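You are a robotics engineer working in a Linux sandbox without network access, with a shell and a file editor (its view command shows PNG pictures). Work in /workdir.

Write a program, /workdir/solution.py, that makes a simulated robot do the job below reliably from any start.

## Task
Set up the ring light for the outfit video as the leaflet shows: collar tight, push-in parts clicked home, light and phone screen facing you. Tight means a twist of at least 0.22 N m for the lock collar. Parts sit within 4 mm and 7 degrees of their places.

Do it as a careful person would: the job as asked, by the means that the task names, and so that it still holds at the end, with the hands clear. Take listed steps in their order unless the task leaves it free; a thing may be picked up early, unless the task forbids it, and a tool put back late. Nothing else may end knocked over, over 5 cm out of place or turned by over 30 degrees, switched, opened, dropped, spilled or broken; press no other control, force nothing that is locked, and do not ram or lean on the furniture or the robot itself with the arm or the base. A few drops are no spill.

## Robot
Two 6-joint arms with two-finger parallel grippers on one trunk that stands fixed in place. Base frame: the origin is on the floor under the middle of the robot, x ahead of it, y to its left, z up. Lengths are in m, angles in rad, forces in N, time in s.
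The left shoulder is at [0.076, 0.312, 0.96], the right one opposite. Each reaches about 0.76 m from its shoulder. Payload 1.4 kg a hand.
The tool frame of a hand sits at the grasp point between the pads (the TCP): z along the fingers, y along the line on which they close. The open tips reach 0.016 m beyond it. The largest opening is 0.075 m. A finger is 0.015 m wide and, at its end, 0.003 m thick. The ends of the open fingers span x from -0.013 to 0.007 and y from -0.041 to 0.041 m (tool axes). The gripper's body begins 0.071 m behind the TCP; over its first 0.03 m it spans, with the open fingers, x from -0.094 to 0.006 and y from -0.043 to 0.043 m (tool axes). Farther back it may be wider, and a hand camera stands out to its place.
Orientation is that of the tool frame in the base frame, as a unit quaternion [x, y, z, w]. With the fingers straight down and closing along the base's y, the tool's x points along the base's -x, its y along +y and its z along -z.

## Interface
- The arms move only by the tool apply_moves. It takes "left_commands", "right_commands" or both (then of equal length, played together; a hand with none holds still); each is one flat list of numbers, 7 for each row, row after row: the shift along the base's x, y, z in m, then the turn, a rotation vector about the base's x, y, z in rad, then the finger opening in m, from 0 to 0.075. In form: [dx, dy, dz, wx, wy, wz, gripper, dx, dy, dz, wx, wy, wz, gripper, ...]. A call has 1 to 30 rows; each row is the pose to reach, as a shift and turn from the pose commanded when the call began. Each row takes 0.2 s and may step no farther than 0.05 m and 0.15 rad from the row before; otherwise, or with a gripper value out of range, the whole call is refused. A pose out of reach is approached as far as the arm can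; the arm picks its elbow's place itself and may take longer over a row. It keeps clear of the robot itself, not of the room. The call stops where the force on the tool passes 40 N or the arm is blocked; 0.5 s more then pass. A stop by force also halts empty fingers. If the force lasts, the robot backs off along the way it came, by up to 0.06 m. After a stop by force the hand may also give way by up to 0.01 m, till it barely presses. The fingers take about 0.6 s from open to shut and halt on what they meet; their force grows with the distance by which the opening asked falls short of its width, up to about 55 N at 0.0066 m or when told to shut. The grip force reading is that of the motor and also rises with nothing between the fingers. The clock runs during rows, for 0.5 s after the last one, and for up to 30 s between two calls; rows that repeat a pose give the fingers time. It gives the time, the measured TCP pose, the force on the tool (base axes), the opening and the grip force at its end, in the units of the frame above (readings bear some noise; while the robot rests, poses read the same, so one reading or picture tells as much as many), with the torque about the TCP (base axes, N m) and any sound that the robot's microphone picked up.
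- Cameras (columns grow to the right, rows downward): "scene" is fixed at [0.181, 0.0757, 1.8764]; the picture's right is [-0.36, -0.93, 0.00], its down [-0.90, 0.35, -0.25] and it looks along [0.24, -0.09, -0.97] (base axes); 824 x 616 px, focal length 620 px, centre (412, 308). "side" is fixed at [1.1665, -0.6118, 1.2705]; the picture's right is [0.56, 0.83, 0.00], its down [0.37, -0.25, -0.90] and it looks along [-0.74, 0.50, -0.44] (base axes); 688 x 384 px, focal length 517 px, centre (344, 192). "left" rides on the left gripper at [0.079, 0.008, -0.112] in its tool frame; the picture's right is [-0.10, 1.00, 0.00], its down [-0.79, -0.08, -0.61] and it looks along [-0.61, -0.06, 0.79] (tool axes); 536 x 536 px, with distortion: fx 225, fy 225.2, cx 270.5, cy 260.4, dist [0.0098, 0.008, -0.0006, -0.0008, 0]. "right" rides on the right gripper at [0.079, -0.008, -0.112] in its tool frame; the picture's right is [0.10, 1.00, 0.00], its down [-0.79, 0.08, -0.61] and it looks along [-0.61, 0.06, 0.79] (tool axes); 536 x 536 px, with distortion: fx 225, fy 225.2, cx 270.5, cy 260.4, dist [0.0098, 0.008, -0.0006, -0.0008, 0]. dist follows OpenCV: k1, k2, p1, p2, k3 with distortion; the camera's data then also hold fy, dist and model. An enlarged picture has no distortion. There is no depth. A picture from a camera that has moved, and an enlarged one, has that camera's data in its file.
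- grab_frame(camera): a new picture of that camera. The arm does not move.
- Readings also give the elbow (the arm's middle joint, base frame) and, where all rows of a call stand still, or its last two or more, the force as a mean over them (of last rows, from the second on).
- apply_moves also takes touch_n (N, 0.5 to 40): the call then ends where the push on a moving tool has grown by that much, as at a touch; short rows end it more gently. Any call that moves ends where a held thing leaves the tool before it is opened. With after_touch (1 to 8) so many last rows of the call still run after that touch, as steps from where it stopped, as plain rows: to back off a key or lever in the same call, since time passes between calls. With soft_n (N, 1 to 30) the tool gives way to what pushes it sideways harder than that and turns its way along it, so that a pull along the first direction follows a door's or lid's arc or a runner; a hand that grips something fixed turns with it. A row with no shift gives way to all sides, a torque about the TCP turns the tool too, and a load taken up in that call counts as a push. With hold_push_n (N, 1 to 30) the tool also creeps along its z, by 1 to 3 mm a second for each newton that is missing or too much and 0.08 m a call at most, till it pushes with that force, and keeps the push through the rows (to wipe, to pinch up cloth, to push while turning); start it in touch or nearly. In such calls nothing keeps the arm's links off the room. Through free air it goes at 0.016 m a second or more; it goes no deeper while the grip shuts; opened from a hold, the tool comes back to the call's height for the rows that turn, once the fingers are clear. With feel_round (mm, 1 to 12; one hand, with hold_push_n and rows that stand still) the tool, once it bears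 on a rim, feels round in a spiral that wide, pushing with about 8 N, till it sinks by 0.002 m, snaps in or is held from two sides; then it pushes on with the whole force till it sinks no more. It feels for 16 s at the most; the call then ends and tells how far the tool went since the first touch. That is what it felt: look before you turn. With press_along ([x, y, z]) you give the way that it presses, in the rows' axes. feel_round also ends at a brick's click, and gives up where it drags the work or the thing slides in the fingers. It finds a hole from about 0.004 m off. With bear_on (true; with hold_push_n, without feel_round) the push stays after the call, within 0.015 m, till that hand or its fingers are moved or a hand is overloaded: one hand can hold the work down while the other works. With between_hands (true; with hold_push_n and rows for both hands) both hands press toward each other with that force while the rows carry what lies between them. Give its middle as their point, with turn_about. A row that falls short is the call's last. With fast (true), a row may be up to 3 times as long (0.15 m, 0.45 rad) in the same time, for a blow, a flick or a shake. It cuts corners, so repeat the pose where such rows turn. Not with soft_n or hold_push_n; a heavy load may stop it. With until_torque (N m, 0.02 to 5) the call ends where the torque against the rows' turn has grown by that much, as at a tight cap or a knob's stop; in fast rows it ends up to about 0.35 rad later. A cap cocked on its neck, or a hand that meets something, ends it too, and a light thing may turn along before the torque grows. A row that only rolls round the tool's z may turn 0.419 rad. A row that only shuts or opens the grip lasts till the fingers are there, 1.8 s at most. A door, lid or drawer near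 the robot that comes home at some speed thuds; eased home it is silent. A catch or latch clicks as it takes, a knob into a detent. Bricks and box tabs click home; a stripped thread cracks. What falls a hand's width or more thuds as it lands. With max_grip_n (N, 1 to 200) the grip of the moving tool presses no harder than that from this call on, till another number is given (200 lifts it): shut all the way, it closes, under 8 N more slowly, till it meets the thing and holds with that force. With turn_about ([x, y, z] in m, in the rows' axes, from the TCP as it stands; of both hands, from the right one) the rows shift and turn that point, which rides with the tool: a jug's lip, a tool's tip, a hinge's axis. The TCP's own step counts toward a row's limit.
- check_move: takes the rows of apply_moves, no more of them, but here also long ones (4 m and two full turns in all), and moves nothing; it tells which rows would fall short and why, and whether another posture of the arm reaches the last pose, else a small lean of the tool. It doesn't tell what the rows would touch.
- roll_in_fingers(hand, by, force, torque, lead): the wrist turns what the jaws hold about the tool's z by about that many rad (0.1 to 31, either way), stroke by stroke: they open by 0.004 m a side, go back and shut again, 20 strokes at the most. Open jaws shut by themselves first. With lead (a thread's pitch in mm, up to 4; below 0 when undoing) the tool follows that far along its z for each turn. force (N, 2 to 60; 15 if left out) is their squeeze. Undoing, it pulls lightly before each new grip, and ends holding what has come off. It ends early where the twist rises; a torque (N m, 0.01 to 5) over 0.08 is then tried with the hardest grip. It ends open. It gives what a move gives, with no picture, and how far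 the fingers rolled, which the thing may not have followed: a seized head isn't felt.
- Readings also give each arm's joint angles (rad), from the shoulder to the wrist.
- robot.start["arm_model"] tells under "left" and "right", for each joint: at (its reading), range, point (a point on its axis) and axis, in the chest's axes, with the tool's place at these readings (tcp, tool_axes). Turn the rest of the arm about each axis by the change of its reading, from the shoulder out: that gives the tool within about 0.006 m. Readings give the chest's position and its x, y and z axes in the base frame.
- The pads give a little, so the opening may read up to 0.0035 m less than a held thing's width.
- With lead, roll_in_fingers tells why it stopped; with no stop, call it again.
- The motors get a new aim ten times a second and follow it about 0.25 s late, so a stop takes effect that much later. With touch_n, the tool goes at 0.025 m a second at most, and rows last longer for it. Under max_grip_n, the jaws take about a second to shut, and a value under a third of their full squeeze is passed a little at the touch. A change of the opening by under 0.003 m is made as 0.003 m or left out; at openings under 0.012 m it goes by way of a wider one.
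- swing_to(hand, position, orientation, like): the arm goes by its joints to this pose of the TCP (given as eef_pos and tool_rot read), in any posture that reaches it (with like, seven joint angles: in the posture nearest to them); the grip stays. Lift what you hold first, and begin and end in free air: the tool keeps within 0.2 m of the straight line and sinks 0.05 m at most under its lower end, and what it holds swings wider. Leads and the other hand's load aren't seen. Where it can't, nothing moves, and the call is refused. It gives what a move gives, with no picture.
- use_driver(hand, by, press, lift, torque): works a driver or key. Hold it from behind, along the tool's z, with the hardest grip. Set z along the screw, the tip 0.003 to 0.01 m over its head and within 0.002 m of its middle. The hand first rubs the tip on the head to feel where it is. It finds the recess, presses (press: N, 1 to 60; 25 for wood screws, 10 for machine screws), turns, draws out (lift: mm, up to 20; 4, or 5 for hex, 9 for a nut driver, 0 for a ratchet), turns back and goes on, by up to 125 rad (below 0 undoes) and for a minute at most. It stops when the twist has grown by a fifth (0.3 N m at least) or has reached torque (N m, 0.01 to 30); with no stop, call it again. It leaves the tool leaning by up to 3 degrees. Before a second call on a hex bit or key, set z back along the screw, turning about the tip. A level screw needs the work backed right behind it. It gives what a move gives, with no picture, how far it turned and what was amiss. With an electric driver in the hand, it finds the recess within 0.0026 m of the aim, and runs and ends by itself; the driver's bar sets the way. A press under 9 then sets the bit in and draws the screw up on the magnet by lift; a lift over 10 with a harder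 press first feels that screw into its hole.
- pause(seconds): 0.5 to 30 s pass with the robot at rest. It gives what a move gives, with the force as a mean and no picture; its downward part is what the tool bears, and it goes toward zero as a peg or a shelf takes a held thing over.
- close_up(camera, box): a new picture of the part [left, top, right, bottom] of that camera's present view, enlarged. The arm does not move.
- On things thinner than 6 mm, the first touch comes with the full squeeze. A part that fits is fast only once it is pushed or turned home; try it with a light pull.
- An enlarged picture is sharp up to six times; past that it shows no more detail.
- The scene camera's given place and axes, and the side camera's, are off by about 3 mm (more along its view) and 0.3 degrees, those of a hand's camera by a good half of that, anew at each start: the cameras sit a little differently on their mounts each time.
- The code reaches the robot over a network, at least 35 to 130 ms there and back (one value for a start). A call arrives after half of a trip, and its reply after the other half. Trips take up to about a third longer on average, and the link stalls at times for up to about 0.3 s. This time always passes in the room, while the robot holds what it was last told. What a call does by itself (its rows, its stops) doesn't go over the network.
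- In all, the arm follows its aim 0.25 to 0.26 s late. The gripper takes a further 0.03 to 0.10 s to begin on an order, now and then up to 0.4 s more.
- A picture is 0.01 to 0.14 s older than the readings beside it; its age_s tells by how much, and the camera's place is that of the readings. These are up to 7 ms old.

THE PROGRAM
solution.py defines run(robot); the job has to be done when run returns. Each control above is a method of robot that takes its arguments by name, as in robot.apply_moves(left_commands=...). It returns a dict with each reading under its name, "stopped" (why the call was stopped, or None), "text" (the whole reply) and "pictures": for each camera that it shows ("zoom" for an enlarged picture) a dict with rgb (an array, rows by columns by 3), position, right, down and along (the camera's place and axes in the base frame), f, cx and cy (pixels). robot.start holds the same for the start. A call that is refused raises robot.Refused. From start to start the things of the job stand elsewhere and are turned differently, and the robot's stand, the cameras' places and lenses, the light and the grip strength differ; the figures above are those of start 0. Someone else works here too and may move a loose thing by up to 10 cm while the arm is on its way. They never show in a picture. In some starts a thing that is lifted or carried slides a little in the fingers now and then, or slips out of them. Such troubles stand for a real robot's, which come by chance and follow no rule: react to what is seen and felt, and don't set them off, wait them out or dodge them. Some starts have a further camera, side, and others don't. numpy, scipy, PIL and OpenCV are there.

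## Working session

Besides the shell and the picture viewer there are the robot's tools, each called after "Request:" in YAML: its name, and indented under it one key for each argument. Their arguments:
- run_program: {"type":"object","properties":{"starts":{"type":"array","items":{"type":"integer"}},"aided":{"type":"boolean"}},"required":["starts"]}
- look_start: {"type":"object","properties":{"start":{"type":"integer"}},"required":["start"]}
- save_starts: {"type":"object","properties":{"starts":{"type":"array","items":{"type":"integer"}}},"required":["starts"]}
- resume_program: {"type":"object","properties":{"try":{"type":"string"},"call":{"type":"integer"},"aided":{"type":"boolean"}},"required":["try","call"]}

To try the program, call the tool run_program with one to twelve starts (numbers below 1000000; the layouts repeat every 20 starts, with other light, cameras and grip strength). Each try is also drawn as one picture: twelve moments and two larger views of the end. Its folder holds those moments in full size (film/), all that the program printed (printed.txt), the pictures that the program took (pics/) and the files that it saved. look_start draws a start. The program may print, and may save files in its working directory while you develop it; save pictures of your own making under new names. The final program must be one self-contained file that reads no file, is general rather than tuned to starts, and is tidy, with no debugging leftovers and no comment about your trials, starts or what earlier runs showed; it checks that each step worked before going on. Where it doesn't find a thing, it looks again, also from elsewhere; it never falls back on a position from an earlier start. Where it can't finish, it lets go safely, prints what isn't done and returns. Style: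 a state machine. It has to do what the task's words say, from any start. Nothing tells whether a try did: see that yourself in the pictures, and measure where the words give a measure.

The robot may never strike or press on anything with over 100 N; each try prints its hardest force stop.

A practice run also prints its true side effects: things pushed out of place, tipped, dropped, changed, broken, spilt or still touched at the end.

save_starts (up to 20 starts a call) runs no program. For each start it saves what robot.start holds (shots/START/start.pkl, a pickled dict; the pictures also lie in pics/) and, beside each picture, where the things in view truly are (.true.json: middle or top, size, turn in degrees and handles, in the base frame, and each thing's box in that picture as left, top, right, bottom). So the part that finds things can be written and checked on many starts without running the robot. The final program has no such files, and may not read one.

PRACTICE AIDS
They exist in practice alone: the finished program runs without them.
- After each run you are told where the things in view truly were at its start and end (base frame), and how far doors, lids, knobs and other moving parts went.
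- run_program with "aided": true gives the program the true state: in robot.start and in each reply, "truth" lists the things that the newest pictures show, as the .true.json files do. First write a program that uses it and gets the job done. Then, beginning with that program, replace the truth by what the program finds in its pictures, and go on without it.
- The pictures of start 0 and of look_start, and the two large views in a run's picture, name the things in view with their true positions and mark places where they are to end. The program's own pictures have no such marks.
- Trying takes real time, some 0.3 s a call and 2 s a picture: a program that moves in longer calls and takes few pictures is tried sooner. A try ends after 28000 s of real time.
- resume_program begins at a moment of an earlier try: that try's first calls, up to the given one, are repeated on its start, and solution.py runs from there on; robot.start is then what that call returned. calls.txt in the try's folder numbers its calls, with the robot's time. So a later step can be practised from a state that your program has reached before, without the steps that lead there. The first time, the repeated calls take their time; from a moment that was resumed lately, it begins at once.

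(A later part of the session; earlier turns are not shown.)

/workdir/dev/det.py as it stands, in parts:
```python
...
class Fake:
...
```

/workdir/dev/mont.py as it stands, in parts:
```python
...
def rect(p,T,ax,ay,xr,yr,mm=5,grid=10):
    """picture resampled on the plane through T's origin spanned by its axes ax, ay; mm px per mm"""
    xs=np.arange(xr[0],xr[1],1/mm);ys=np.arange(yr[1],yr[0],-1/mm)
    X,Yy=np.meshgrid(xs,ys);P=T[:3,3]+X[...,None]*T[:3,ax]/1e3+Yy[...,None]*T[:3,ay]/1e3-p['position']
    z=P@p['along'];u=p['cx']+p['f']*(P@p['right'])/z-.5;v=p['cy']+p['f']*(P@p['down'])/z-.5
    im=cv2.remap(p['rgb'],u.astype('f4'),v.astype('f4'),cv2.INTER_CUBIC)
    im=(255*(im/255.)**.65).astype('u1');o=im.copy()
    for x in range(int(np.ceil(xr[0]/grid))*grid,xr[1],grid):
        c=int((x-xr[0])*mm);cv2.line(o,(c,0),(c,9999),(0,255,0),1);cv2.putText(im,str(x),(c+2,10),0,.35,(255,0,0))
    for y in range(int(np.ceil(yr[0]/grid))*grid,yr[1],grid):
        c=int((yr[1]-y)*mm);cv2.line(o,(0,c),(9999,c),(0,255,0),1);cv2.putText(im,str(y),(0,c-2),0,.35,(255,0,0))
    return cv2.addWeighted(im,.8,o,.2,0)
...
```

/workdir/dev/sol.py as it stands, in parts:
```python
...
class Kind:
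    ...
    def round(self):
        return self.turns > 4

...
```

```bash
cd /workdir; cat src/h_work.py src/i_slide.py
```

```text
# ---------------------------------------------------------------------------------------------------------------------
# Handling one part

PUSHES = (14., 20., 26., 32.)
FIRST_PUSH = 7.
FREE_LEAD = .105
LONGEST_LEAD = .17


@dataclass
class Seat:
    """Where a part goes on its host, and how far it goes in."""
    host: Thing
    place: tuple
    depth: float
    clicks: bool = True

    def pose(self):
        return self.host.pose() @ shift(np.array(self.place) * MM)


class Hands:
    def __init__(self, world):
        self.world = world

    def calibrate(self, thing):
        """Learn both arms' errors by looking at a thing from several sides."""
        world = self.world
        for arm in world.arms:
            postures = []

            def unlike_before(ways, q):
                return sum(3 * np.exp(-((q - earlier)[:, 3:] ** 2).sum(1)) for earlier in postures) + .5 * ways[:, 2]

            for distance in (.32, .26, .22):
                q = world.vantage(arm, thing.middle(), distance, unlike_before)
                if q is not None:
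                    world.travel(arm, q)
                    world.look(arm.camera, thing)
                    postures.append(q)
            world.park(arm)

    def grip(self, thing, leg):
        """Go to the thing by sight and grip it."""
        world, arm = self.world, leg.arm
        planned = thing.pose()

        def grip():
            thing.spin_toward(planned[:3, 0])
            return thing.pose() @ leg.grip

        world.park(world.other(arm))
        world.travel(arm, arm.solve(backed(grip(), STAND_OFF)), jaw_room(leg.width))
        for distance, drift in ((STAND_OFF, 3), (.022, .7)):
            if distance < STAND_OFF:
                arm.line(backed(grip(), distance), .016)
            thing.loosen([drift, drift, .5], np.array([1, 1, 2]) * min(1, .03 / thing.shape.radius))
            if not world.look(arm.camera, thing):
                raise Setback(f'the {thing.name} is not where it was')
        arm.line(grip(), .008)
        arm.settle(grip())
        arm.work_fingers(0., max_grip_n=thing.kind.squeeze)
        if not -thing.kind.squash - .006 < arm.width - leg.width < .005:
            raise Setback(f'the fingers missed the {thing.name}')
        thing.hang_on(arm)
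        arm.held, arm.weight = thing, thing.kind.mass * GRAVITY
        thing.loosen([1.5, 2, 1], [2, 3, 3], arm.pose(), arm.pose()[:3, 3])
        if thing.kind.thin and leg.width < .01:
            thing.tie(arm, arm.pose() @ inv(leg.grip), [np.inf, .5, np.inf], [.4, np.inf, .4], arm.pose(), arm.pose()[:3, 3])

    def take(self, thing, leg):
        self.grip(thing, leg)
        leg.arm.line(raised(leg.arm.pose(), LIFT), .01)
        self.check_hold(leg.arm)

    def check_hold(self, arm, *others, focus=None):
        """See how the held thing lies in the fingers now."""
        thing = arm.held
        thing.loosen([1, .2, 1], [.3, 2, .3], arm.pose(), arm.pose()[:3, 3])
        if thing not in self.world.look(arm.camera, *others, thing, focus=focus):
            raise Setback(f'the {thing.name} is not in the fingers')

    def tool_for(self, arm, T):
        """The tool pose that brings the held thing to T."""
        return T @ inv(arm.held.local)

    def let_go(self, arm, host=None):
        """Open the fingers and draw the hand back."""
        thing = arm.held
        thing.hang_on(host)
        arm.held = None
        arm.work_fingers(jaw_room(arm.width + thing.kind.squash))
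        thing.loosen(1, 2 * min(1., .03 / thing.shape.radius))
        arm.line(backed(arm.pose(), STAND_OFF), .01)

    def set_down(self, arm, T):
        """Put the held thing down at T."""
        world, thing = self.world, arm.held
        world.travel(arm, arm.solve(self.tool_for(arm, raised(T, LIFT))), pace=.024)
        self.check_hold(arm)
        arm.line(self.tool_for(arm, raised(T, .008)), .008)
        arm.line(self.tool_for(arm, raised(T, -.004)), .003, free=False)
        self.let_go(arm)
        thing.loosen(2, 3)
        if not world.look(arm.camera, thing):
            raise Setback(f'the {thing.name} did not stay where it was put')

    def line_up(self, arm, seat, spin, careful):
        """Bring the held part just over its seat by sight, with the other hand's camera too if one view leaves doubt."""
        world, thing = self.world, arm.held

        def tool(height):
            return self.tool_for(arm, raised(seat.pose() @ spin, seat.depth + height))

        def focus():
            return np.r_[world.corners(thing), apply(seat.pose() @ spin, thing.shape.hulls.corners)]

        def settle(height, across):
            arm.settle(tool(height), across, .002, .015, thing.local[:3, 3])

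        world.travel(arm, arm.solve(tool(.03)), pace=.024)
        seat.host.loosen([.5, .5, .1], [.1, .1, .2])
        self.check_hold(arm, seat.host)
        arm.line(tool(.01), .006)
        settle(.01, .0015)
        self.check_hold(arm, seat.host, focus=focus())
        doubt = world.doubt(thing, seat.host, thing.pose()[:3, 3])
        log('DOUBT', doubt * 1e3)
        watcher = self.watcher(arm, raised(seat.pose(), seat.depth)[:3, 3]) if careful or thing.kind.thin or doubt > .0011 else None
        if watcher:
            world.look(watcher.camera, seat.host, thing, focus=focus())
        arm.line(tool(.004), .005)
        world.look(arm.camera, seat.host, thing, focus=focus())
        if watcher:
            world.look(watcher.camera, seat.host, thing, focus=focus())
            world.park(watcher)
        settle(.004, .0006)

    def watcher(self, arm, point):
        """Bring the other hand's camera to where it sees the point from the side. Returns that arm, if it got there."""
        world, other = self.world, self.world.other(arm)
        own = unit(point - arm.camera.pose()[:3, 3])
        q = world.vantage(other, point, .17, lambda ways, _: 5 * (ways @ own) ** 2 + 2 * ways[:, 2] ** 2)
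        if q is None:
            return None
        world.travel(other, q)
        return other

    def height_over(self, thing, seat):
        return (inv(seat.pose()) @ thing.pose())[2, 3]

    def push(self, arm, point, way, forces, longest=FREE_LEAD):
        """Press straight down through a point, harder and harder until a click is heard, then ease off."""
        world, start = self.world, arm.pose()
        q, force, stopped = arm.solve(raised(start, -way)), 0., None
        lead = difference(arm.tool(q + arm.give(q, wrench(-10 * UP, point))), arm.tool(q))
        lead = max(norm(lead[:3]), .3 * norm(lead[3:])) / 10

        def ramp(to, **options):
            steps = [*np.linspace(force, to, 2 + int(abs(to - force) / 3))[1:], to]
            return arm.follow([q] * len(steps), pushes=[wrench(-UP * f, point) for f in steps], free=False, **options)

        for wanted in np.unique(np.minimum(forces, longest / lead)):
            if wanted * lead <= FREE_LEAD + 1e-6:
                stopped, force = ramp(wanted), wanted
            else:
                stopped, force = ramp(wanted, hold_push_n=min(wanted, 30.), press_along=[0, 0, -1]), arm.force[2]
                if not stopped:
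                    arm.aim = q + arm.give(q, wrench(-UP * force, point))
            moved = arm.pose()[:3, 3] - start[:3, 3]
            if stopped or world.clicked or force < wanted - 5 or norm(moved[:2]) > .012 or -moved[2] > way + .016:
                break
        if not stopped:
            q = arm.solve(raised(start, max(moved[2] + .002, -way)))
            ramp(1.)
        return world.clicked

    def insert(self, arm, seat, spin):
        """Lower the held part into its seat and push it home. Returns whether it clicked."""
        world, thing = self.world, arm.held
        for attempt in range(4):
            self.line_up(arm, seat, spin, attempt > 0)
            world.clicked = False
            arm.line(raised(arm.pose(), -self.height_over(thing, seat)), .003, free=False)
            if world.clicked or self.push(arm, thing.pose()[:3, 3], self.height_over(thing, seat), [FIRST_PUSH]):
                return True
            self.check_hold(arm, seat.host)
            x, y, height = (inv(seat.pose()) @ thing.pose())[:3, 3]
            log('HEIGHT', difference(thing.pose(), seat.pose() @ spin) * 1e3)
            if height < seat.depth - .004 or np.hypot(x, y) < .0016:
                if seat.clicks and self.push(arm, thing.pose()[:3, 3], height, PUSHES):
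                    return True
                if height > .002:
                    if not seat.clicks and self.push(arm, thing.pose()[:3, 3], height, PUSHES[:1]):
                        return True
                    self.check_hold(arm, seat.host)
                    height = self.height_over(thing, seat)
                    log('HEIGHT', difference(thing.pose(), seat.pose() @ spin) * 1e3)
                if height < (seat.depth - .0015 if seat.clicks else .0025):
                    return False
            arm.line(raised(arm.pose(), seat.depth - height + .012), .006)
        raise Setback(f'the {thing.name} does not go in')

    def press(self, thing, seat):
        """Take a part that sits in its seat anew, as nearly from above as can be, and push it home. Returns whether it clicked."""
        leg = Planner(self.world, thing, [thing.pose()], LIFT, tilt_cost=12.).plan()
        self.grip(thing, leg)
        way = max(self.height_over(thing, seat), 0)
        clicked = self.push(leg.arm, thing.pose()[:3, 3], way, (FIRST_PUSH, *PUSHES), LONGEST_LEAD)
        self.let_go(leg.arm, seat.host)
        return clicked, leg
# ---------------------------------------------------------------------------------------------------------------------
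# The base is too heavy to lift, so it is slid and turned by its post. Its places are (x, y, yaw) on the board.

PLATE = np.array([.13, .075])
SWEEP_ROOM = .016
WORK_ROOM = .022
SLIDE_LIFT = 6.
SLIDE_FRICTION = 7.
FRICTION_RADIUS = .12


def on_board(world, places):
    return world.board.pose() @ shift(places * [1, 1, 0]) @ turn(2, places[..., 2])


def board_place(world, T):
    local = inv(world.board.pose()) @ T
    return np.r_[local[:2, 3], heading(local)]


def stretch(way):
    """How far a change of place takes the plate's rim."""
    return norm(way[..., :2]) + FRICTION_RADIUS * abs(way[..., 2])


def course_through(*places, spacing=.012):
    legs = [np.linspace(a, b, int(stretch(b - a) / spacing) + 2)[1:] for a, b in zip(places, places[1:]) if stretch(b - a) > MM]
    return np.concatenate([[places[0]], *legs])


def plate_gaps(places, points):
    """Distances of points on the board from the plate, at each of its places."""
    away = points[:, :2] - places[:, None, :2]
    c, s = np.cos(places[:, 2:]), np.sin(places[:, 2:])
    local = np.stack([c * away[..., 0] + s * away[..., 1], c * away[..., 1] - s * away[..., 0]], -1)
    return norm((abs(local) - PLATE + .012).clip(0)) - .012


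def working_cost(world, places):
    """How awkward the arms will find a base that stands at these places."""
    T = on_board(world, places)
    post, socket = (apply(T, np.array([[x, POST[1], 0]]) * MM)[:, 0, :2] for x in (0, -SOCKET))
    reaches = np.c_[norm(post - world.right.shoulder[:2]) - .45, norm(socket - world.left.shoulder[:2]) - .52,
                    norm(post - world.left.shoulder[:2]) - .61].clip(0)
    return reaches @ [25, 15, 25] + reaches ** 2 @ [250, 100, 250]


def slide_plan(world, base):
    """The cheapest course that brings the base round to the front and within easy reach, and the things in its way."""
    start, back = board_place(world, base.pose()), inv(world.board.pose())
    others = [thing for thing in world.things if thing.known and thing is not base and thing.parent is not base]
    outlines = []
    for thing in others:
        points = apply(back @ thing.pose(), thing.shape.cloud)
        points = points[points[:, 2] > .003]
        outlines.append(points[np.unique(np.round(points[:, :2] / .008), axis=0, return_index=True)[1]])
    points, firsts = np.concatenate(outlines), np.cumsum([0] + [len(outline) for outline in outlines[:-1]])
    prices = np.array([{CROSSBAR: 4.}.get(thing.kind, 1.5 if thing.kind.loose else 1e3) for thing in others])
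    leeway = plate_gaps(start[None], points)[0] - .003

    def met(places, room):
        return np.logical_or.reduceat((plate_gaps(places, points) < np.minimum(room, leeway)).any(0), firsts)

    def swept(a, b):
        return met(course_through(a, b, spacing=.025), SWEEP_ROOM)

    def grid(xs, ys):
        return np.array([(x, y, 0) for x in xs for y in ys]) * MM

    goals = np.r_[grid(range(10, 200, 15), range(-85, 50, 15)), [np.clip(start * [1, 1, 0], [0, -.095, 0], [.2, .06, 0])]]
    crowding = np.logical_or.reduceat(plate_gaps(goals, points) < WORK_ROOM * (goals != goals[-1]).any(1)[:, None] * .3
                                      + WORK_ROOM * .7, firsts, 1)
    goal_costs = working_cost(world, goals)
    likely = np.argsort(goal_costs + crowding @ prices)[:40]
    pivots = [start * [1, 1, 0]] + list(grid(range(-10, 141, 25), range(-50, 41, 15)) if abs(start[2]) > .15 else [])
    offers = []
    for pivot, yaw in itertools.product(pivots, (start[2], start[2] - np.sign(start[2]) * 2 * PI)):
        if abs(yaw) < 4:
            first, turned = np.r_[start[:2], yaw], np.r_[pivot[:2], yaw]
            before = swept(first, turned) | swept(turned, pivot)
            toll = 2 * (stretch(turned - first) + stretch(pivot - turned)) + .2 * abs(yaw) * working_cost(world, pivot[None])[0]
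            if before @ prices < 1e3:
                offers += [(toll + 2 * stretch(goals[k] - pivot) + goal_costs[k], before | crowding[k], (first, turned, pivot, goals[k]))
                           for k in likely]
    best = np.inf, None, None
    for cost, hit, places in sorted(offers, key=lambda offer: offer[0] + offer[1] @ prices):
        if cost + hit @ prices >= best[0]:
            break
        hit = hit | swept(*places[2:])
        best = min(best, (cost + hit @ prices, hit, places), key=lambda offer: offer[0])
    if best[0] > 1e3:
        raise Setback('the base is hemmed in')
    return course_through(*best[2]), [thing for thing, hit in zip(others, best[1]) if hit]


def slide_grip(world, base, course):
    """The arm and grip that take the base farthest along its course, and how many places of it they cover."""
    grips, widths, costs = base.kind.grips
    spanning = (costs == 0) & (-.78 < grips[:, 2, 2]) & (grips[:, 2, 2] < -.3)
    grips, widths = grips[spanning] @ shift(.006 * UP), widths[spanning]
    tools = on_board(world, course)[:, None] @ grips
    cloud, offers = world.obstacles(without=[base]), []
    for arm in world.arms:
        strains = strain(arm.solve(tools))
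        strains[0] = np.maximum(strains[0], strain(arm.solve(backed(tools[0], STAND_OFF))))
        covered = np.logical_and.accumulate(strains < 4.5)
        for k in np.flatnonzero(covered[1]):
            count = covered[:, k].sum()
            offers.append((strains[:count, k].mean() - count - 8 * (count == len(course)), arm, k, count))
    found = []
    for cost, arm, k, count in sorted(offers, key=lambda offer: offer[0]):
        if found and cost > min(offer[0] for offer in found):
            break

        def clear(T, opening=widths[k]):
            return world.gap(arm.body(arm.true_links(arm.solve(T)), opening), cloud) > .012

        if clear(backed(tools[0, k], STAND_OFF), OPEN):
            cut = next((n for n in range(count) if not clear(tools[n, k])), count)
            while cut > 1 and not (np.isfinite(strain(arm.solve(backed(tools[cut - 1, k], STAND_OFF))))
                                   and clear(backed(tools[cut - 1, k], STAND_OFF), OPEN)):
                cut -= 1
            if cut > 1:
                found.append((cost + count - cut + 8 * (cut < count == len(course)), Leg(arm, grips[k], widths[k], 0), cut))
    if not found:
        raise Setback('no grip can slide the base')
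    return min(found, key=lambda offer: offer[0])[1:]


def slide(hands, base, leg, course):
    """Drag the base through the course, a stretch at a time, easing its weight and allowing for friction."""
    world, arm = hands.world, leg.arm
    hands.grip(base, leg)
    lag = np.zeros(3)
    for part in np.array_split(np.arange(1, len(course)), -(-len(course) // 7)):
        places = np.r_[course[part[0] - 1:part[-1] + 1], course[part[-1:]]]
        ways = np.diff(places, axis=0)
        ways[-1] = ways[-2]
        places = places[1:] + np.outer(np.linspace(0, 1, len(places))[1:], lag)
        pushes = []
        for T, way in zip(on_board(world, places), unit(ways * [1, 1, FRICTION_RADIUS]) * SLIDE_FRICTION):
            pushes.append(wrench(world.board.pose()[:3, :2] @ way[:2], T[:3, 3], way[2] * FRICTION_RADIUS * UP)
                          + wrench(SLIDE_LIFT * UP, (T @ leg.grip)[:3, 3]))
        path = arm.solve(on_board(world, places) @ leg.grip)
        if not np.isfinite(strain(path)).all() or arm.follow(path, pushes=pushes, free=False):
            break
        base.loosen(3, 4, about=arm.pose()[:3, 3])
        hands.check_hold(arm)
        miss = course[part[-1]] - board_place(world, base.pose())
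        miss[2] = (miss[2] + PI) % (2 * PI) - PI
        log('SLIDE miss', miss * 1e3, 'tilt', base.pose()[:3, 2], 'z', base.pose()[2, 3])
        if norm(miss[:2]) > .025:
            break
        lag = (lag + .7 * miss).clip([-.02, -.02, -.25], [.02, .02, .25])
    arm.follow(arm.straight(on_board(world, board_place(world, base.pose())) @ leg.grip, count=3), free=False)
    hands.let_go(arm)
    base.put(on_board(world, board_place(world, base.pose())), [6, 6, .7], [.4, .4, 3])
    if not world.look(arm.camera, base):
        raise Setback('the base is not where it was slid to')
```

```bash
cd /workdir; cat src/j_screw.py src/k_job.py; cat dev/aid.py dev/x4.py dev/det.py dev/build.py
```

```text
# ---------------------------------------------------------------------------------------------------------------------
# Screwing the collar down, stroke by stroke

STROKE_STEP = PI / 24
LONGEST_STROKE = 20
GENTLE_STROKE = 1.7
MOST_STROKES = 45
COLLAR_DOWN = .0863
COLLAR_WIDTH = .037
COLLAR_JAWS = .056
TIGHT_READING = .42


def collar_grips(yaws, tilt):
    """Tool poses about the collar's foot that keep the fingertips above the crossbar."""
    return shift((.0065 + .007 * abs(np.sin(tilt))) * UP) @ turn(2, yaws) @ turn(1, PI - tilt) @ shift(-FINGERTIP)


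def plan_stroke(world, foot):
    """The arm, lean and yaws of a long and easy clockwise stroke round a point."""
    yaws, offers = np.arange(3 * PI / 2, -3 * PI / 2, -STROKE_STEP), []
    for arm, tilt in itertools.product(world.arms, np.radians([0, 10, 20, 30])):
        tools = shift(foot) @ collar_grips(yaws, tilt)
        strains = np.maximum(strain(arm.solve(tools)), strain(arm.solve(raised(tools, .02))))
        for count in range(4, LONGEST_STROKE + 1, 2):
            costs = np.lib.stride_tricks.sliding_window_view(strains, count + 1).max(1) + 40 / count + 4 * tilt
            offers += [(costs[k], arm, tilt, yaws[k:k + count + 1]) for k in np.argsort(costs)[:6] if np.isfinite(costs[k])]
    clouds = {arm: world.obstacles(without=[thing for thing in world.things if thing.kind is COLLAR]) for arm in world.arms}
    for _, arm, tilt, yaws in sorted(offers, key=lambda offer: offer[0]):
        if all(world.arm_gap(arm, q, clouds[arm], .05) > .003 for q in arm.solve(shift(foot) @ collar_grips(yaws[::2], tilt))):
            return arm, tilt, yaws
    raise Setback('no hand can turn the collar')


def bears_twist(arm, foot):
    """Lean on the gripped collar with a set torque; whether the wrist's reading stays well above tight."""
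    steady = 0
    for _ in range(14):
        arm.drag = np.array([0, 0, 0, 0, 0, 1.])
        if arm.follow([arm.q] * 3, pushes=[wrench(ORIGIN, foot, -UP * (TIGHT_READING + .18))] * 3, free=False):
            break
        reading = (arm.torque + cross(arm.pose()[:3, 3] - foot, arm.force))[2]
        log('TWIST', reading, arm.width)
        steady = steady + 1 if reading > TIGHT_READING and abs(arm.width - COLLAR_WIDTH) < .004 else 0
        if steady == 2:
            return True
    return False


def screw_down(world, collar):
    """Run the collar down its thread, the last turn slowly, until it is tight on the crossbar."""
    base = collar.parent

    def foot():
        return apply(base.pose(), np.array(POST) * MM + collar.local[2, 3] * UP)

    def tool(yaw, height=0.):
        return shift(foot() + height * UP) @ collar_grips(yaw, tilt)

    arm, tilt, yaws = plan_stroke(world, foot())
    world.park(world.other(arm))
    world.travel(arm, arm.solve(tool(yaws[0], .04)), COLLAR_JAWS)
    stopped, heights = None, []
    for _ in range(MOST_STROKES):
        collar.loosen([.1, .1, .7], .2)
        base.loosen([.5, .5, .1], [.1, .1, .5])
        if collar not in world.look(arm.camera, base, collar):
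            raise Setback('the collar is not on its thread')
        heights.append(collar.local[2, 3] - COLLAR_DOWN)
        log('COLLAR', heights[-1] * 1e3, stopped)
        gentle = bool(stopped) or heights[-1] < .0016
        arm.line(tool(yaws[0]), .008)
        arm.settle(tool(yaws[0]), .002, .0015, .03, tries=2)
        arm.work_fingers(0., max_grip_n=200. if gentle else 20.)
        stroke = np.linspace(yaws[0], max(yaws[-1], yaws[0] - GENTLE_STROKE), 30) if gentle else yaws
        stalled = len(heights) > 3 and heights[-4] - heights[-1] < .0005
        tight = False
        if abs(arm.width - COLLAR_WIDTH) < .004:
            pushes = [wrench(-3 * UP * (stalled and heights[-1] > .006), foot())] * len(stroke[1:])
            stopped = arm.follow(arm.solve(tool(stroke[1:])), pushes=pushes, free=False, until_torque=.3 if gentle else .2)
            tight = gentle and (stopped or stalled) and heights[-1] < .0025 and bears_twist(arm, foot())
        arm.work_fingers(COLLAR_JAWS)
        if tight:
            arm.line(raised(arm.pose(), .05), .01)
            return
        turned = (yaws[0] - heading(arm.pose() @ turn(1, PI)) + 1) % (2 * PI) - 1
        arm.follow(arm.solve(tool(np.linspace(yaws[0] - turned, yaws[0], 2 + int(abs(turned) / STROKE_STEP)), .004)))
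    raise Setback('the collar does not tighten')
# ---------------------------------------------------------------------------------------------------------------------
# The job, as a state machine: each state does its piece of work and returns the next state

QUARTERS = np.arange(8) * PI / 4
MOST_SETBACKS = 7


class Assembly:
    def __init__(self, world, parts):
        self.world, self.hands, self.parts = world, Hands(world), parts
        self.base = base = parts['base']
        self.steps = [
            ('battery', Seat(base, (*BAYS[0][:2], 17), .008)),
            ('second battery', Seat(base, (*BAYS[1][:2], 17), .008)),
            ('remote', Seat(base, (*DOCK[:2], 16), .0146, False)),
            ('knob', Seat(base, (*PIN[:2], 16), .011)),
            ('crossbar', Seat(base, (*POST[:2], 74.5), .0545, False)),
            ('collar', Seat(base, (*POST[:2], 96), .033, False)),
            ('cradle', Seat(parts['crossbar'], (-SOCKET, 0, 12), .014)),
            ('microphone', Seat(parts['crossbar'], (SOCKET, 0, 12), .014)),
            ('windshield', Seat(parts['microphone'], (0, 0, 46), .032)),
            ('ring', Seat(base, (*POST[:2], 111.5), .0175)),
            ('phone', Seat(parts['cradle'], (0, 0, 17.6), .0228))]
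        self.done, self.base_placed, self.leg, self.clicked = 0, False, None, False

    @property
    def part(self):
        return self.parts[self.steps[self.done][0]]

    @property
    def seat(self):
        return self.steps[self.done][1]

    def choose(self):
        if not self.base_placed:
            return self.place_base
        return self.fetch if self.done < len(self.steps) else None

    def place_base(self):
        world, base = self.world, self.base
        course, in_the_way = slide_plan(world, base)
        if in_the_way:
            x, y = np.meshgrid(np.linspace(-1, 1, 24), np.linspace(-1, 1, 16))
            plate = np.c_[np.c_[x.ravel(), y.ravel()] * (PLATE + .016), np.full(x.size, .012)]
            self.set_aside(in_the_way[0], apply(on_board(world, course[::-2]), plate).reshape(-1, 3))
        elif norm(course[0, :2] - course[-1, :2]) > .02 or abs(course[0, 2]) > .06:
            leg, count = slide_grip(world, base, course)
            slide(self.hands, base, leg, course[:count])
            world.park(leg.arm)
            for thing in world.things:
                if thing is not base:
                    thing.loosen([4, 4, 0], [0, 0, .4])
                    world.look(world.scene, thing)
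        else:
            self.base_placed = True
        return self.choose

    def set_aside(self, thing, keep_out):
        world = self.world
        lying = max(thing.kind.rests, key=lambda up: thing.pose()[2, :3] @ up)
        places, costs = free_places(world, thing, [lying], QUARTERS, 4, keep_out)
        if not len(places):
            raise Setback(f'there is no room for the {thing.name}')
        leg = Planner(world, thing, places, LIFT, costs).plan()
        self.hands.take(thing, leg)
        self.hands.set_down(leg.arm, places[leg.goal])

    def fetch(self):
        world, part, seat = self.world, self.part, self.seat
        planner = Planner(world, part, seat.pose() @ part.kind.symmetries, seat.depth + .03)
        self.leg = planner.plan(lambda: free_places(world, part, part.kind.rests, QUARTERS, 3))
        self.hands.take(part, self.leg)
        return self.insert if self.leg.stopover is None else self.relay

    def relay(self):
        self.hands.set_down(self.leg.arm, self.leg.stopover)
        return self.choose

    def insert(self):
        part, seat, arm = self.part, self.seat, self.leg.arm
        self.clicked = self.hands.insert(arm, seat, part.kind.symmetries[self.leg.goal])
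        self.hands.let_go(arm, seat.host)
        return self.inspect

    def inspect(self):
        part, seat = self.part, self.seat
        self.world.look(self.leg.arm.camera, seat.host, part)
        log('SEATED', part.name, self.clicked, (inv(seat.host.pose()) @ part.pose())[:3, 3] * 1e3, 'tilt', part.pose()[:3, 2])
        if seat.clicks and not self.clicked:
            self.clicked, self.leg = self.hands.press(part, seat)
            log('PRESSED', self.clicked)
        if part.kind is COLLAR:
            return self.screw
        self.done += 1
        return self.choose

    def screw(self):
        screw_down(self.world, self.part)
        self.done += 1
        return self.choose
from sol import *
import pickle,time,sys,os,traceback,io
np.set_printoptions(precision=2,suppress=True,linewidth=190)
TRUE={'base':'light stand base','battery':'battery pack','remote':'shutter remote','knob':'dimmer knob','collar':'lock collar','microphone':'microphone','windshield':'microphone windshield','cradle':'phone cradle','ring':'ring light','phone':'phone','crossbar':'crossbar','board':'beige felt board'}
LIVE=[None]
def log(*a):
    s=' '.join(str(x) for x in a)
    if LIVE[0] is None: print(s)
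    else:
        with open('log.txt','a') as f: f.write(f'#{LIVE[0].n} {s}\n')
class Rec:
    def __init__(s,robot,n=0):
        s.robot=robot;s.start=robot.start;s.Refused=getattr(robot,'Refused',Exception);s.n=n;s.last=robot.start;s.truth=robot.start.get('truth',[]);s.moved=robot.start;LIVE[0]=s
    def __getattr__(s,name):
        if name.startswith('__') or name=='robot': raise AttributeError(name)
        f=getattr(s.robot,name)
        def call(**kw):
            r=f(**kw);s.n+=1;s.last=r
            if r.get('truth'): s.truth=r['truth']
            if name!='close_up' and name!='grab_frame':
                s.moved=r
                with open('raw.txt','a') as g: g.write(f'#{s.n} {name} '+' | '.join(l for l in r['text'].split('\n') if not l.startswith(('truth','chest')))+'\n')
                extra=[l for l in r['text'].split('\n') if l and not l.startswith(('left','right','clock','chest','truth','stops so far'))]
                if extra: log('SAYS',extra)
            return r
        return call
def _names():
    N={}
    for k,v in globals().items():
        if isinstance(v,(type,Kind,Hulls)) and getattr(v,'__module__',None)==World.__module__: N[id(v)]=k
        if isinstance(v,Kind): N[id(v.shape)]=k+'.shape'
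    return N
def snap(obj,fn):
    N=_names()
    class P(pickle.Pickler):
        def persistent_id(s,o):
            if isinstance(o,Rec): return 'ROBOT'
            if isinstance(o,np.ndarray) and o.dtype=='u1' and o.ndim==3: return 'np.zeros(%s,"u1")'%(o.shape,)
            return N.get(id(o))
    os.makedirs('snap',exist_ok=True)
    with open('snap/'+fn+'.pkl','wb') as f: P(f).dump(obj)
def unsnap(fn,robot=None):
    class U(pickle.Unpickler):
        def persistent_load(s,k): return robot if k=='ROBOT' else eval(k,globals())
    return U(open(fn,'rb')).load()
def overlay(view,*fits,size=None):
    im=np.ascontiguousarray((255*(view.rgb/255.)**.7).astype('u1'))
    for f in fits:
        if isinstance(f,Outline): uv,sure=f.pixels,None
        elif f is None: continue
        else: uv,sure=view.project(apply(f.T,f.outline.points))[0],f.sure
        for i,u in enumerate(uv[::2]):
            c=(255,255,0) if sure is None else (0,255,0) if sure[2*i]>.4 else (255,0,255)
            cv2.circle(im,tuple(((u-.5)*16).astype(int)),13,c,-1,cv2.LINE_AA,4)
    return im
def true_of(w,thing):
    c=[o for o in getattr(w.robot,'truth',[]) if o['name']==TRUE.get(thing.name.split()[-1])]
    return min(c,key=lambda o:norm(np.array(o['centre'])-thing.middle())) if c else None
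_sight=World.sight;_fit=World.fit
def _f(self,view,thing):
    self.lastfit=_fit(self,view,thing);return self.lastfit
def _s(self,view,thing,*a,**k):
    n=getattr(self.robot,'n',0);tag=f'{n:04d}_{thing.name.replace(" ","_")}'
    if LIVE[0]: snap((self,thing,view.camera,view.f,view.centre),'s'+tag)
    T0=thing.pose();C0=view.camera.pose();t=time.process_time();r=_sight(self,view,thing,*a,**k);f=self.__dict__.pop('lastfit')
    o=true_of(self,thing);d=untwist(f.T@inv(T0),f.about) if f else np.zeros(6)
    log(' ',view.camera.name,thing.name,('ok ' if r else 'BAD')+(' q%.2f s%.0f n%d'%(f.quality,f.surprise,f.outline.count) if f else ''),'moved',(d[:3]*1e3).round(1),'%.1fdeg'%np.degrees(norm(d[3:])),
          *(('err',((thing.middle()-o['centre'])*1e3).round(1)) if o else ()),'cpu%.1f'%(time.process_time()-t))
    if LIVE[0]:
        os.makedirs('fit',exist_ok=True);T=view.T;view.T=C0
        im=overlay(view,*([f] if r else [Outline(view,thing.shape,T0),f]));view.T=T
        cv2.putText(im,f'#{n} {view.camera.name} {thing.name} '+('%.2f'%f.quality if f else ''),(4,20),0,.7,(255,255,0),2);cv2.imwrite(f'fit/{tag}.jpg',im[:,:,::-1],[cv2.IMWRITE_JPEG_QUALITY,85])
    return r
World.sight=_s;World.fit=_f
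_follow=Arm.follow
def _fo(self,path,opening=None,pushes=None,free=True,**o):
    before=(self.q.copy(),self.aim.copy(),self.drag.copy());r=_follow(self,path,opening,pushes,free,**o)
    if LIVE[0]:
        with open('moves.pkl','ab') as f: pickle.dump((LIVE[0].n,self.side,free and not r,*before,np.array(path),self.q.copy(),self.drag.copy()),f)
    d=difference(self.true_links(path[-1])[-1],self.pose())
    log('  move',self.side,len(path),sys._getframe(1).f_code.co_name,sys._getframe(2).f_code.co_name,'at',(self.pose()[:3,3]*1e3).round(),'short',(d[:3]*1e3).round(1),'%.1fdeg'%np.degrees(norm(d[3:])),'F',self.force.round(),'w%.1f'%(self.width*1e3),*(('push',pushes[-1][:3].round()) if pushes is not None else ()),*((o,) if o else ()));return r
Arm.follow=_fo
_plan=Planner.plan
def _p(self,*a,**k):
    t=time.process_time()
    try: leg=_plan(self,*a,**k)
    except Setback: log('PLAN',self.thing.name,'none cpu%.1f'%(time.process_time()-t));raise
    T=self.thing.pose()@leg.grip;G=self.poses[self.chain[-1][2]]@self.grips[self.chain[-1][1]%len(self.grips)]
    log('PLAN',self.thing.name,leg.arm.side,'legs',len(self.chain),'price %.1f'%self.price(self.chain),'w',leg.width,'tilt %.0f -> %.0f'%tuple(np.degrees(np.arccos(np.clip([-T[2,2],-G[2,2]],-1,1)))),'cpu%.1f'%(time.process_time()-t));return leg
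Planner.plan=_p
KINDS={'base':BASE,'battery':BATTERY,'remote':REMOTE,'knob':KNOB,'collar':COLLAR,'microphone':MICROPHONE,'windshield':WINDSHIELD,'cradle':CRADLE,'ring':RING,'phone':PHONE,'crossbar':CROSSBAR}
def seed(robot):
    """world with things found from the truth's rough places"""
    w=World(Rec(robot));tr=list(robot.start['truth'])
    for a in w.arms: a.follow(a.paced(np.linspace(a.q,a.home,12),.036))
    w.robot.grab_frame(camera='scene');tr=w.robot.truth;T={}
    ph=[o for o in tr if o['name']=='phone'][0]
    w.board.put(shift([*ph['centre'][:2],.729])@turn(2,np.radians(ph['yaw']))@shift([.345,.02,0]),[2,2,.5],[.05,.05,.5])
    B=w.board.pose();w.fixtures.append(Hulls(apply(B,np.array([(x,y,z) for x in(-.22,.2) for y,z in((.215,0),(.32,.26),(.34,.26),(.34,0))]))).cloud)
    for o in tr:
        if o['name']=='floral shorts': w.fixtures.append(Hulls(np.array([[*c[:2],z] for c in o['corners']+o['own_corners'] for z in(.72,o['top_z'])])).cloud)
        n=[k for k,v in TRUE.items() if v==o['name'] and k!='board']
        if not n: continue
        n=n[0];k=KINDS[n];name='second battery' if n in T else n;t=T[name]=w.add(name,k);c=np.array(o['centre'])
        t.put(shift(c)@turn(2,np.radians(o['yaw']))@shift(-k.shape.middle),2,2 if o['tilt']<2 else 8)
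        if o['tilt']>8:
            v=w.picture(w.scene,c+box(*[(-1,1)]*3)*k.shape.radius*1e3);t.put(recognise(w,v,k,c,.006,[(1,0,0)] if o['tilt']>60 and k.round else None)[0].T,3,6)
    for t in T.values(): w.look(w.scene,t)
    return w,T
STOP=int(open('/workdir/dev/stop.txt').read())
def run(robot):
    if RESUME:
        A,name=unsnap(RESUME[0],Rec(robot,RESUME[1]));A.steps=Assembly(A.world,A.parts).steps
        L=dict(A=A,name=name,w=A.world);exec(open('/workdir/dev/over.py').read(),globals(),L);name=L['name']
    else:
        w,T=seed(robot);Hands(w).calibrate(T['base']);A=Assembly(w,T);name='choose'
    state=getattr(A,name);w=A.world
    while state and A.done<STOP:
        if state.__name__!='choose': snap((A,state.__name__),'r%04d_%s'%(w.robot.n,state.__name__));log('STATE',state.__name__,A.done,'t',w.robot.moved.get('clock'))
        try: state=state()
        except Setback as e: log('SETBACK',e);print('SETBACK',e);return
    snap((A,'choose'),'r%04d_end'%w.robot.n)
"""offline scene camera from the saved tiles"""
from aid import *
import glob
class Fake:
    def __init__(s,n):
        d=pickle.load(open(glob.glob(f'/workdir/runs/02[56]_start{n}/tiles.pkl')[0],'rb'));s.n=0;s.truth=d['truth']
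        P=[dict(p,rgb=cv2.imdecode(p['rgb'],1)) for p in d['pics']];s.whole=W=P[0]
        s.start=d['start'];s.moved=d['moved'];s.big=np.zeros((616*3,824*3,3),'u1');s.shots=0
        s.big[:]=cv2.resize(W['rgb'],None,fx=3,fy=3)
        for p in P[1:]:
            k=3*W['f']/p['f'];M=np.array([[k,0,3*W['cx']-k*p['cx']+(k-1)/2],[0,k,3*W['cy']-k*p['cy']+(k-1)/2]])
            cv2.warpAffine(p['rgb'],M,s.big.shape[1::-1],s.big,cv2.INTER_CUBIC,cv2.BORDER_TRANSPARENT)
    def close_up(s,camera,box):
        if camera!='scene': raise Setback('offline')
        s.shots+=1;W=s.whole;z=824/(box[2]-box[0])
        if z<1.01: return dict(pictures=dict(zoom=W))
        k=z/3;M=np.array([[k,0,-z*box[0]+(k-1)/2],[0,k,-z*box[1]+(k-1)/2]])
        return dict(pictures=dict(zoom=dict(W,rgb=cv2.warpAffine(s.big,M,(824,616),flags=cv2.INTER_CUBIC),f=W['f']*z,cx=(W['cx']-box[0])*z,cy=(W['cy']-box[1])*z)))
def fake(n):
    r=Fake(n);w=World(r)
    for a in w.arms: a.read(r.moved)
    return w
"""join src/*.py -> dev/sol.py ; with an argument also write solution.py (final, or src + aid + dev/<name>.py); build.py xN RUN CALL: resume from that snapshot"""
import glob,sys
t='\n\n'.join(open(f).read() for f in sorted(glob.glob('/workdir/src/*.py')))
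open('/workdir/dev/sol.py','w').write(t+'\nlog=print\n')
if len(sys.argv)>1:
    if sys.argv[1]=='final': open('/workdir/solution.py','w').write(t)
    else:
        strip=lambda s:''.join(l for l in s.splitlines(True) if not l.startswith(('from sol import','from aid import')))
        res=None
        if len(sys.argv)>3: res=(glob.glob(f'/workdir/runs/{sys.argv[2]}*/snap/r{int(sys.argv[3]):04d}*')[0],int(sys.argv[3]));print(res)
        open('/workdir/solution.py','w').write(t+'\n\n'+strip(open('/workdir/dev/aid.py').read())+f'\n\nRESUME={res!r}\n'+strip(open(f'/workdir/dev/{sys.argv[1]}.py').read()))
```

View /workdir/start0/pics/000_scene.png

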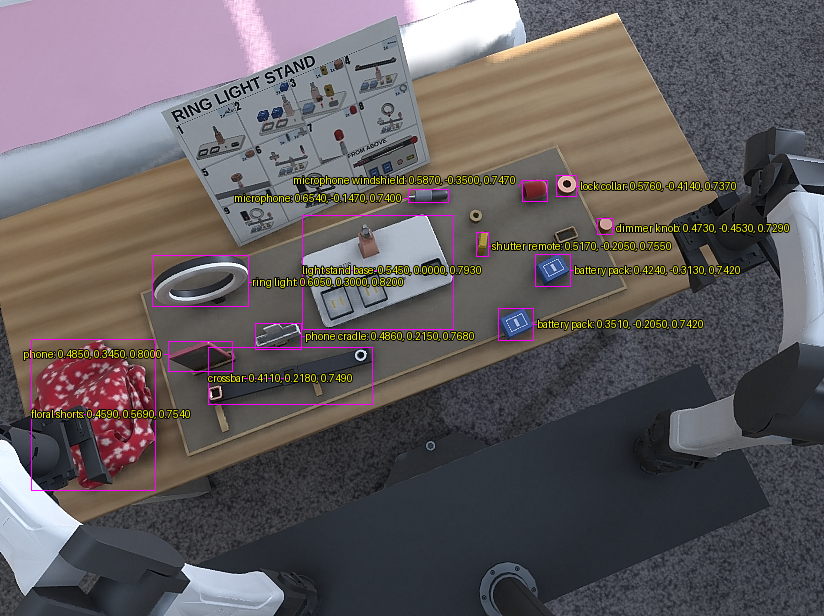

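```bash
cd /workdir/dev; cat mont.py ed.py t11.py x8.py; cat > t12.py <<'E'
from det import *
ims=[]
for n in range(20,40):
    r=Fake(n);im=cv2.resize(r.whole['rgb'],None,fx=.5,fy=.5,interpolation=cv2.INTER_AREA);cv2.putText(im,str(n),(4,20),0,.7,(255,255,0),2);ims.append(im)
    print(n,np.round(r.whole['position'],2),np.round(r.whole['along'],2),round(r.whole['f']),list(r.start['pictures']))
cv2.imwrite('../v/a.jpg',np.vstack([np.hstack(ims[i:i+4]) for i in range(0,20,4)])[:,:,::-1])
E
OMP_NUM_THREADS=1 python t12.py
```

```text
import sys,pickle,numpy as np,cv2
def montage(ims,fn,cols=3,size=536):
    rows=(len(ims)+cols-1)//cols;W=np.zeros((rows*size,cols*size,3),np.uint8)
    for i,im in enumerate(ims):
        s=size/max(im.shape[:2]);im=cv2.resize(im,None,fx=s,fy=s,interpolation=cv2.INTER_AREA if s<1 else cv2.INTER_CUBIC)[:size,:size]
        W[i//cols*size:i//cols*size+im.shape[0],i%cols*size:i%cols*size+im.shape[1]]=im
    cv2.imwrite(fn,W[:,:,::-1],[cv2.IMWRITE_JPEG_QUALITY,92])
def load(runs=('005_start0','005_start1','005_start13','005_start18')):
    L=[]
    for s in runs: L+=[dict(e,s=int(s.split('start')[1])) for e in pickle.load(open(f'/workdir/runs/{s}/log.pkl','rb'))]
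    return L
def sq(im):
    h,w=im.shape[:2];m=min(h,w);return im[(h-m)//2:(h+m)//2,(w-m)//2:(w+m)//2]
import json
from kin import *
def truth(s,name,k=0):
    t=json.load(open(f'/workdir/shots/{s}/pics/000_scene.true.json'))['things']
    return [o for o in t if o['name']==name][k]
def rect(p,T,ax,ay,xr,yr,mm=5,grid=10):
    """picture resampled on the plane through T's origin spanned by its axes ax, ay; mm px per mm"""
    xs=np.arange(xr[0],xr[1],1/mm);ys=np.arange(yr[1],yr[0],-1/mm)
    X,Yy=np.meshgrid(xs,ys);P=T[:3,3]+X[...,None]*T[:3,ax]/1e3+Yy[...,None]*T[:3,ay]/1e3-p['position']
    z=P@p['along'];u=p['cx']+p['f']*(P@p['right'])/z-.5;v=p['cy']+p['f']*(P@p['down'])/z-.5
    im=cv2.remap(p['rgb'],u.astype('f4'),v.astype('f4'),cv2.INTER_CUBIC)
    im=(255*(im/255.)**.65).astype('u1');o=im.copy()
    for x in range(int(np.ceil(xr[0]/grid))*grid,xr[1],grid):
        c=int((x-xr[0])*mm);cv2.line(o,(c,0),(c,9999),(0,255,0),1);cv2.putText(im,str(x),(c+2,10),0,.35,(255,0,0))
    for y in range(int(np.ceil(yr[0]/grid))*grid,yr[1],grid):
        c=int((yr[1]-y)*mm);cv2.line(o,(0,c),(9999,c),(0,255,0),1);cv2.putText(im,str(y),(0,c-2),0,.35,(255,0,0))
    return cv2.addWeighted(im,.8,o,.2,0)
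def save(fn,*ims):
    h=max(i.shape[0] for i in ims);cv2.imwrite(fn,np.hstack([np.pad(i,((0,h-i.shape[0]),(0,4),(0,0))) for i in ims])[:,:,::-1],[cv2.IMWRITE_JPEG_QUALITY,92])
def stack(fn,*rows):
    R=[]
    for ims in rows:
        h=max(i.shape[0] for i in ims);R.append(np.hstack([np.pad(i,((0,h-i.shape[0]+4),(0,4),(0,0))) for i in ims]))
    w=max(r.shape[1] for r in R);cv2.imwrite(fn,np.vstack([np.pad(r,((0,0),(0,w-r.shape[1]),(0,0))) for r in R])[:,:,::-1],[cv2.IMWRITE_JPEG_QUALITY,92])
def sub(fn,a,b):
    fn='/workdir/src/'+fn if '/' not in fn else fn
    t=open(fn).read(); assert t.count(a)>=1,(fn,a); open(fn,'w').write(t.replace(a,b,1))
def span(fn,a,b,new):
    """replace from a up to (not including) b ; b=None: to the end"""
    fn='/workdir/src/'+fn if '/' not in fn else fn
    t=open(fn).read();i=t.index(a);j=t.index(b,i+1) if b else len(t);open(fn,'w').write(t[:i]+new+t[j:])
from det import *
import aid;aid.log=lambda *a:None
S={}
for n in range(20,40):
    w=fake(n);tr=w.robot.truth
    ph=[o for o in tr if o['name']=='phone'][0]
    w.board.put(shift([*ph['centre'][:2],.729])@turn(2,np.radians(ph['yaw']))@shift([.345,.02,0]),[2,2,.5],[.05,.05,.5])
    v=w.picture(w.scene,w.corners(w.board));B=w.board.pose()
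    g=np.stack(np.meshgrid(np.arange(-.42,.42,.01),np.arange(-.15,.15,.01),0),-1)[:,:,0]
    felt=np.median(v.sample(v.project(apply(B,g.reshape(-1,3)))[0][None])[0],0)
    def tones(c): 
        l=np.log(c/felt);return np.c_[l[:,0]-l[:,1],l[:,2]-l[:,1],l.mean(1)]
    S.setdefault('felt',[]).append(tones(v.sample(v.project(apply(B,g.reshape(-1,3)))[0][None])[0]))
    g=np.stack(np.meshgrid(np.arange(.46,.55,.003),np.arange(-.15,.15,.01),-.009),-1).reshape(-1,3)
    v=w.picture(w.scene,apply(B,g));S.setdefault('table',[]).append(tones(v.sample(v.project(apply(B,g))[0][None])[0]))
    print(n,felt,np.median(S['table'][-1],0))
    for o in tr:
        m=[k for k,x in TRUE.items() if x==o['name'] and k!='board']
        if o['name']=='leaflet': print(o)
        if not m: continue
        k=KINDS[m[0]];c=np.array(o['centre']);t=w.add(m[0],k)
        t.put(shift(c)@turn(2,np.radians(o['yaw']))@shift(-k.shape.middle),2,2 if o['tilt']<2 else 8)
        v=w.picture(w.scene,c+box(*[(-1,1)]*3)*k.shape.radius*1e3)
        if o['tilt']>8 and k is not CROSSBAR:
            F=recognise(w,v,k,c,.006,[(1,0,0)] if o['tilt']>60 and k.round else None)
            if not F: continue
            t.put(F[0].T,3,6)
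        if not w.sight(v,t): print('  miss',m,o['tilt']);continue
        v.T=w.scene.pose();T=t.pose();uv=v.project(w.corners(t))[0];lo,hi=uv.min(0),uv.max(0)
        px=np.stack(np.meshgrid(*[np.linspace(a,b,50) for a,b in zip(lo,hi)]),-1).reshape(-1,2)
        eye=apply(inv(T),v.T[:3,3]);first,hit=k.shape.cast(eye,apply(inv(T),v.T[:3,3]+v.rays(px)))
        c=tones(v.sample(px[None])[0])
        for i,l in enumerate(k.shape.lofts): S.setdefault(m[0]+' '+l.colour,[]).append(c[hit==i])
pickle.dump(S,open('tones.pkl','wb'))
for k,v in S.items():
    v=np.concatenate(v)
    if len(v): print('%-20s'%k,len(v),*[np.percentile(v[:,i],[10,50,90]) for i in range(3)])
def run(robot):
    w=World(Rec(robot))
    for a in w.arms: a.follow(a.paced(np.linspace(a.q,a.home,12),.036))
    r=w.robot.grab_frame(camera='scene');truth=w.robot.truth;pics=[r['pictures']['scene']]
    for x,y in itertools.product(range(4),range(4)):
        pics.append(w.robot.close_up(camera='scene',box=[x*183,y*137,x*183+275,y*137+205])['pictures']['zoom'])
    start={k:v for k,v in robot.start.items()}
    pickle.dump(dict(start=start,moved={k:v for k,v in w.robot.moved.items() if k!='pictures'},truth=truth,pics=[dict(p,rgb=cv2.imencode('.png',p['rgb'])[1]) for p in pics]),open('tiles.pkl','wb'))
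20 [0.68 0.27 2.13] [-0.22 -0.21 -0.95] 741 ['scene', 'right', 'left', 'side']
21 [ 0.13 -0.48  2.13] [ 0.22  0.27 -0.94] 846 ['scene', 'right', 'left', 'side']
22 [ 0.09 -0.46  2.09] [ 0.24  0.3  -0.92] 753 ['scene', 'right', 'left', 'side']
23 [0.65 0.1  2.16] [-0.17 -0.15 -0.97] 823 ['scene', 'right', 'left', 'side']
24 [0.68 0.09 1.76] [-0.34 -0.09 -0.94] 622 ['scene', 'right', 'left', 'side']
25 [ 0.68 -0.29  1.78] [-0.21  0.11 -0.97] 675 ['scene', 'right', 'left', 'side']
26 [ 0.26 -0.29  1.85] [ 0.18  0.17 -0.97] 736 ['scene', 'right', 'left', 'side']
27 [0.18 0.36 2.13] [ 0.18 -0.23 -0.96] 846 ['scene', 'right', 'left', 'side']
28 [ 0.19 -0.23  1.84] [ 0.22  0.22 -0.95] 641 ['scene', 'right', 'left', 'side']
29 [0.62 0.14 1.86] [-0.19 -0.14 -0.97] 669 ['scene', 'right', 'left', 'side']
30 [0.56 0.02 1.81] [-0.11 -0.08 -0.99] 632 ['scene', 'right', 'left', 'side']
31 [0.09 0.27 2.16] [ 0.23 -0.2  -0.95] 846 ['scene', 'right', 'left', 'side']
32 [ 0.75 -0.03  2.18] [-0.2  -0.05 -0.98] 846 ['scene', 'right', 'left', 'side']
33 [0.68 0.16 2.15] [-0.22 -0.1  -0.97] 846 ['scene', 'right', 'left', 'side']
34 [0.21 0.25 1.83] [ 0.18 -0.22 -0.96] 620 ['scene', 'right', 'left', 'side']
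35 [ 0.78 -0.15  1.76] [-0.34  0.09 -0.94] 775 ['scene', 'right', 'left', 'side']
36 [0.67 0.09 1.83] [-0.24 -0.06 -0.97] 763 ['scene', 'right', 'left', 'side']
37 [0.27 0.09 1.84] [ 0.14 -0.13 -0.98] 655 ['scene', 'right', 'left', 'side']
38 [0.21 0.21 1.83] [ 0.22 -0.21 -0.95] 707 ['scene', 'right', 'left', 'side']
39 [0.03 0.07 2.14] [ 0.32 -0.09 -0.94] 846 ['scene', 'right', 'left', 'side']
```

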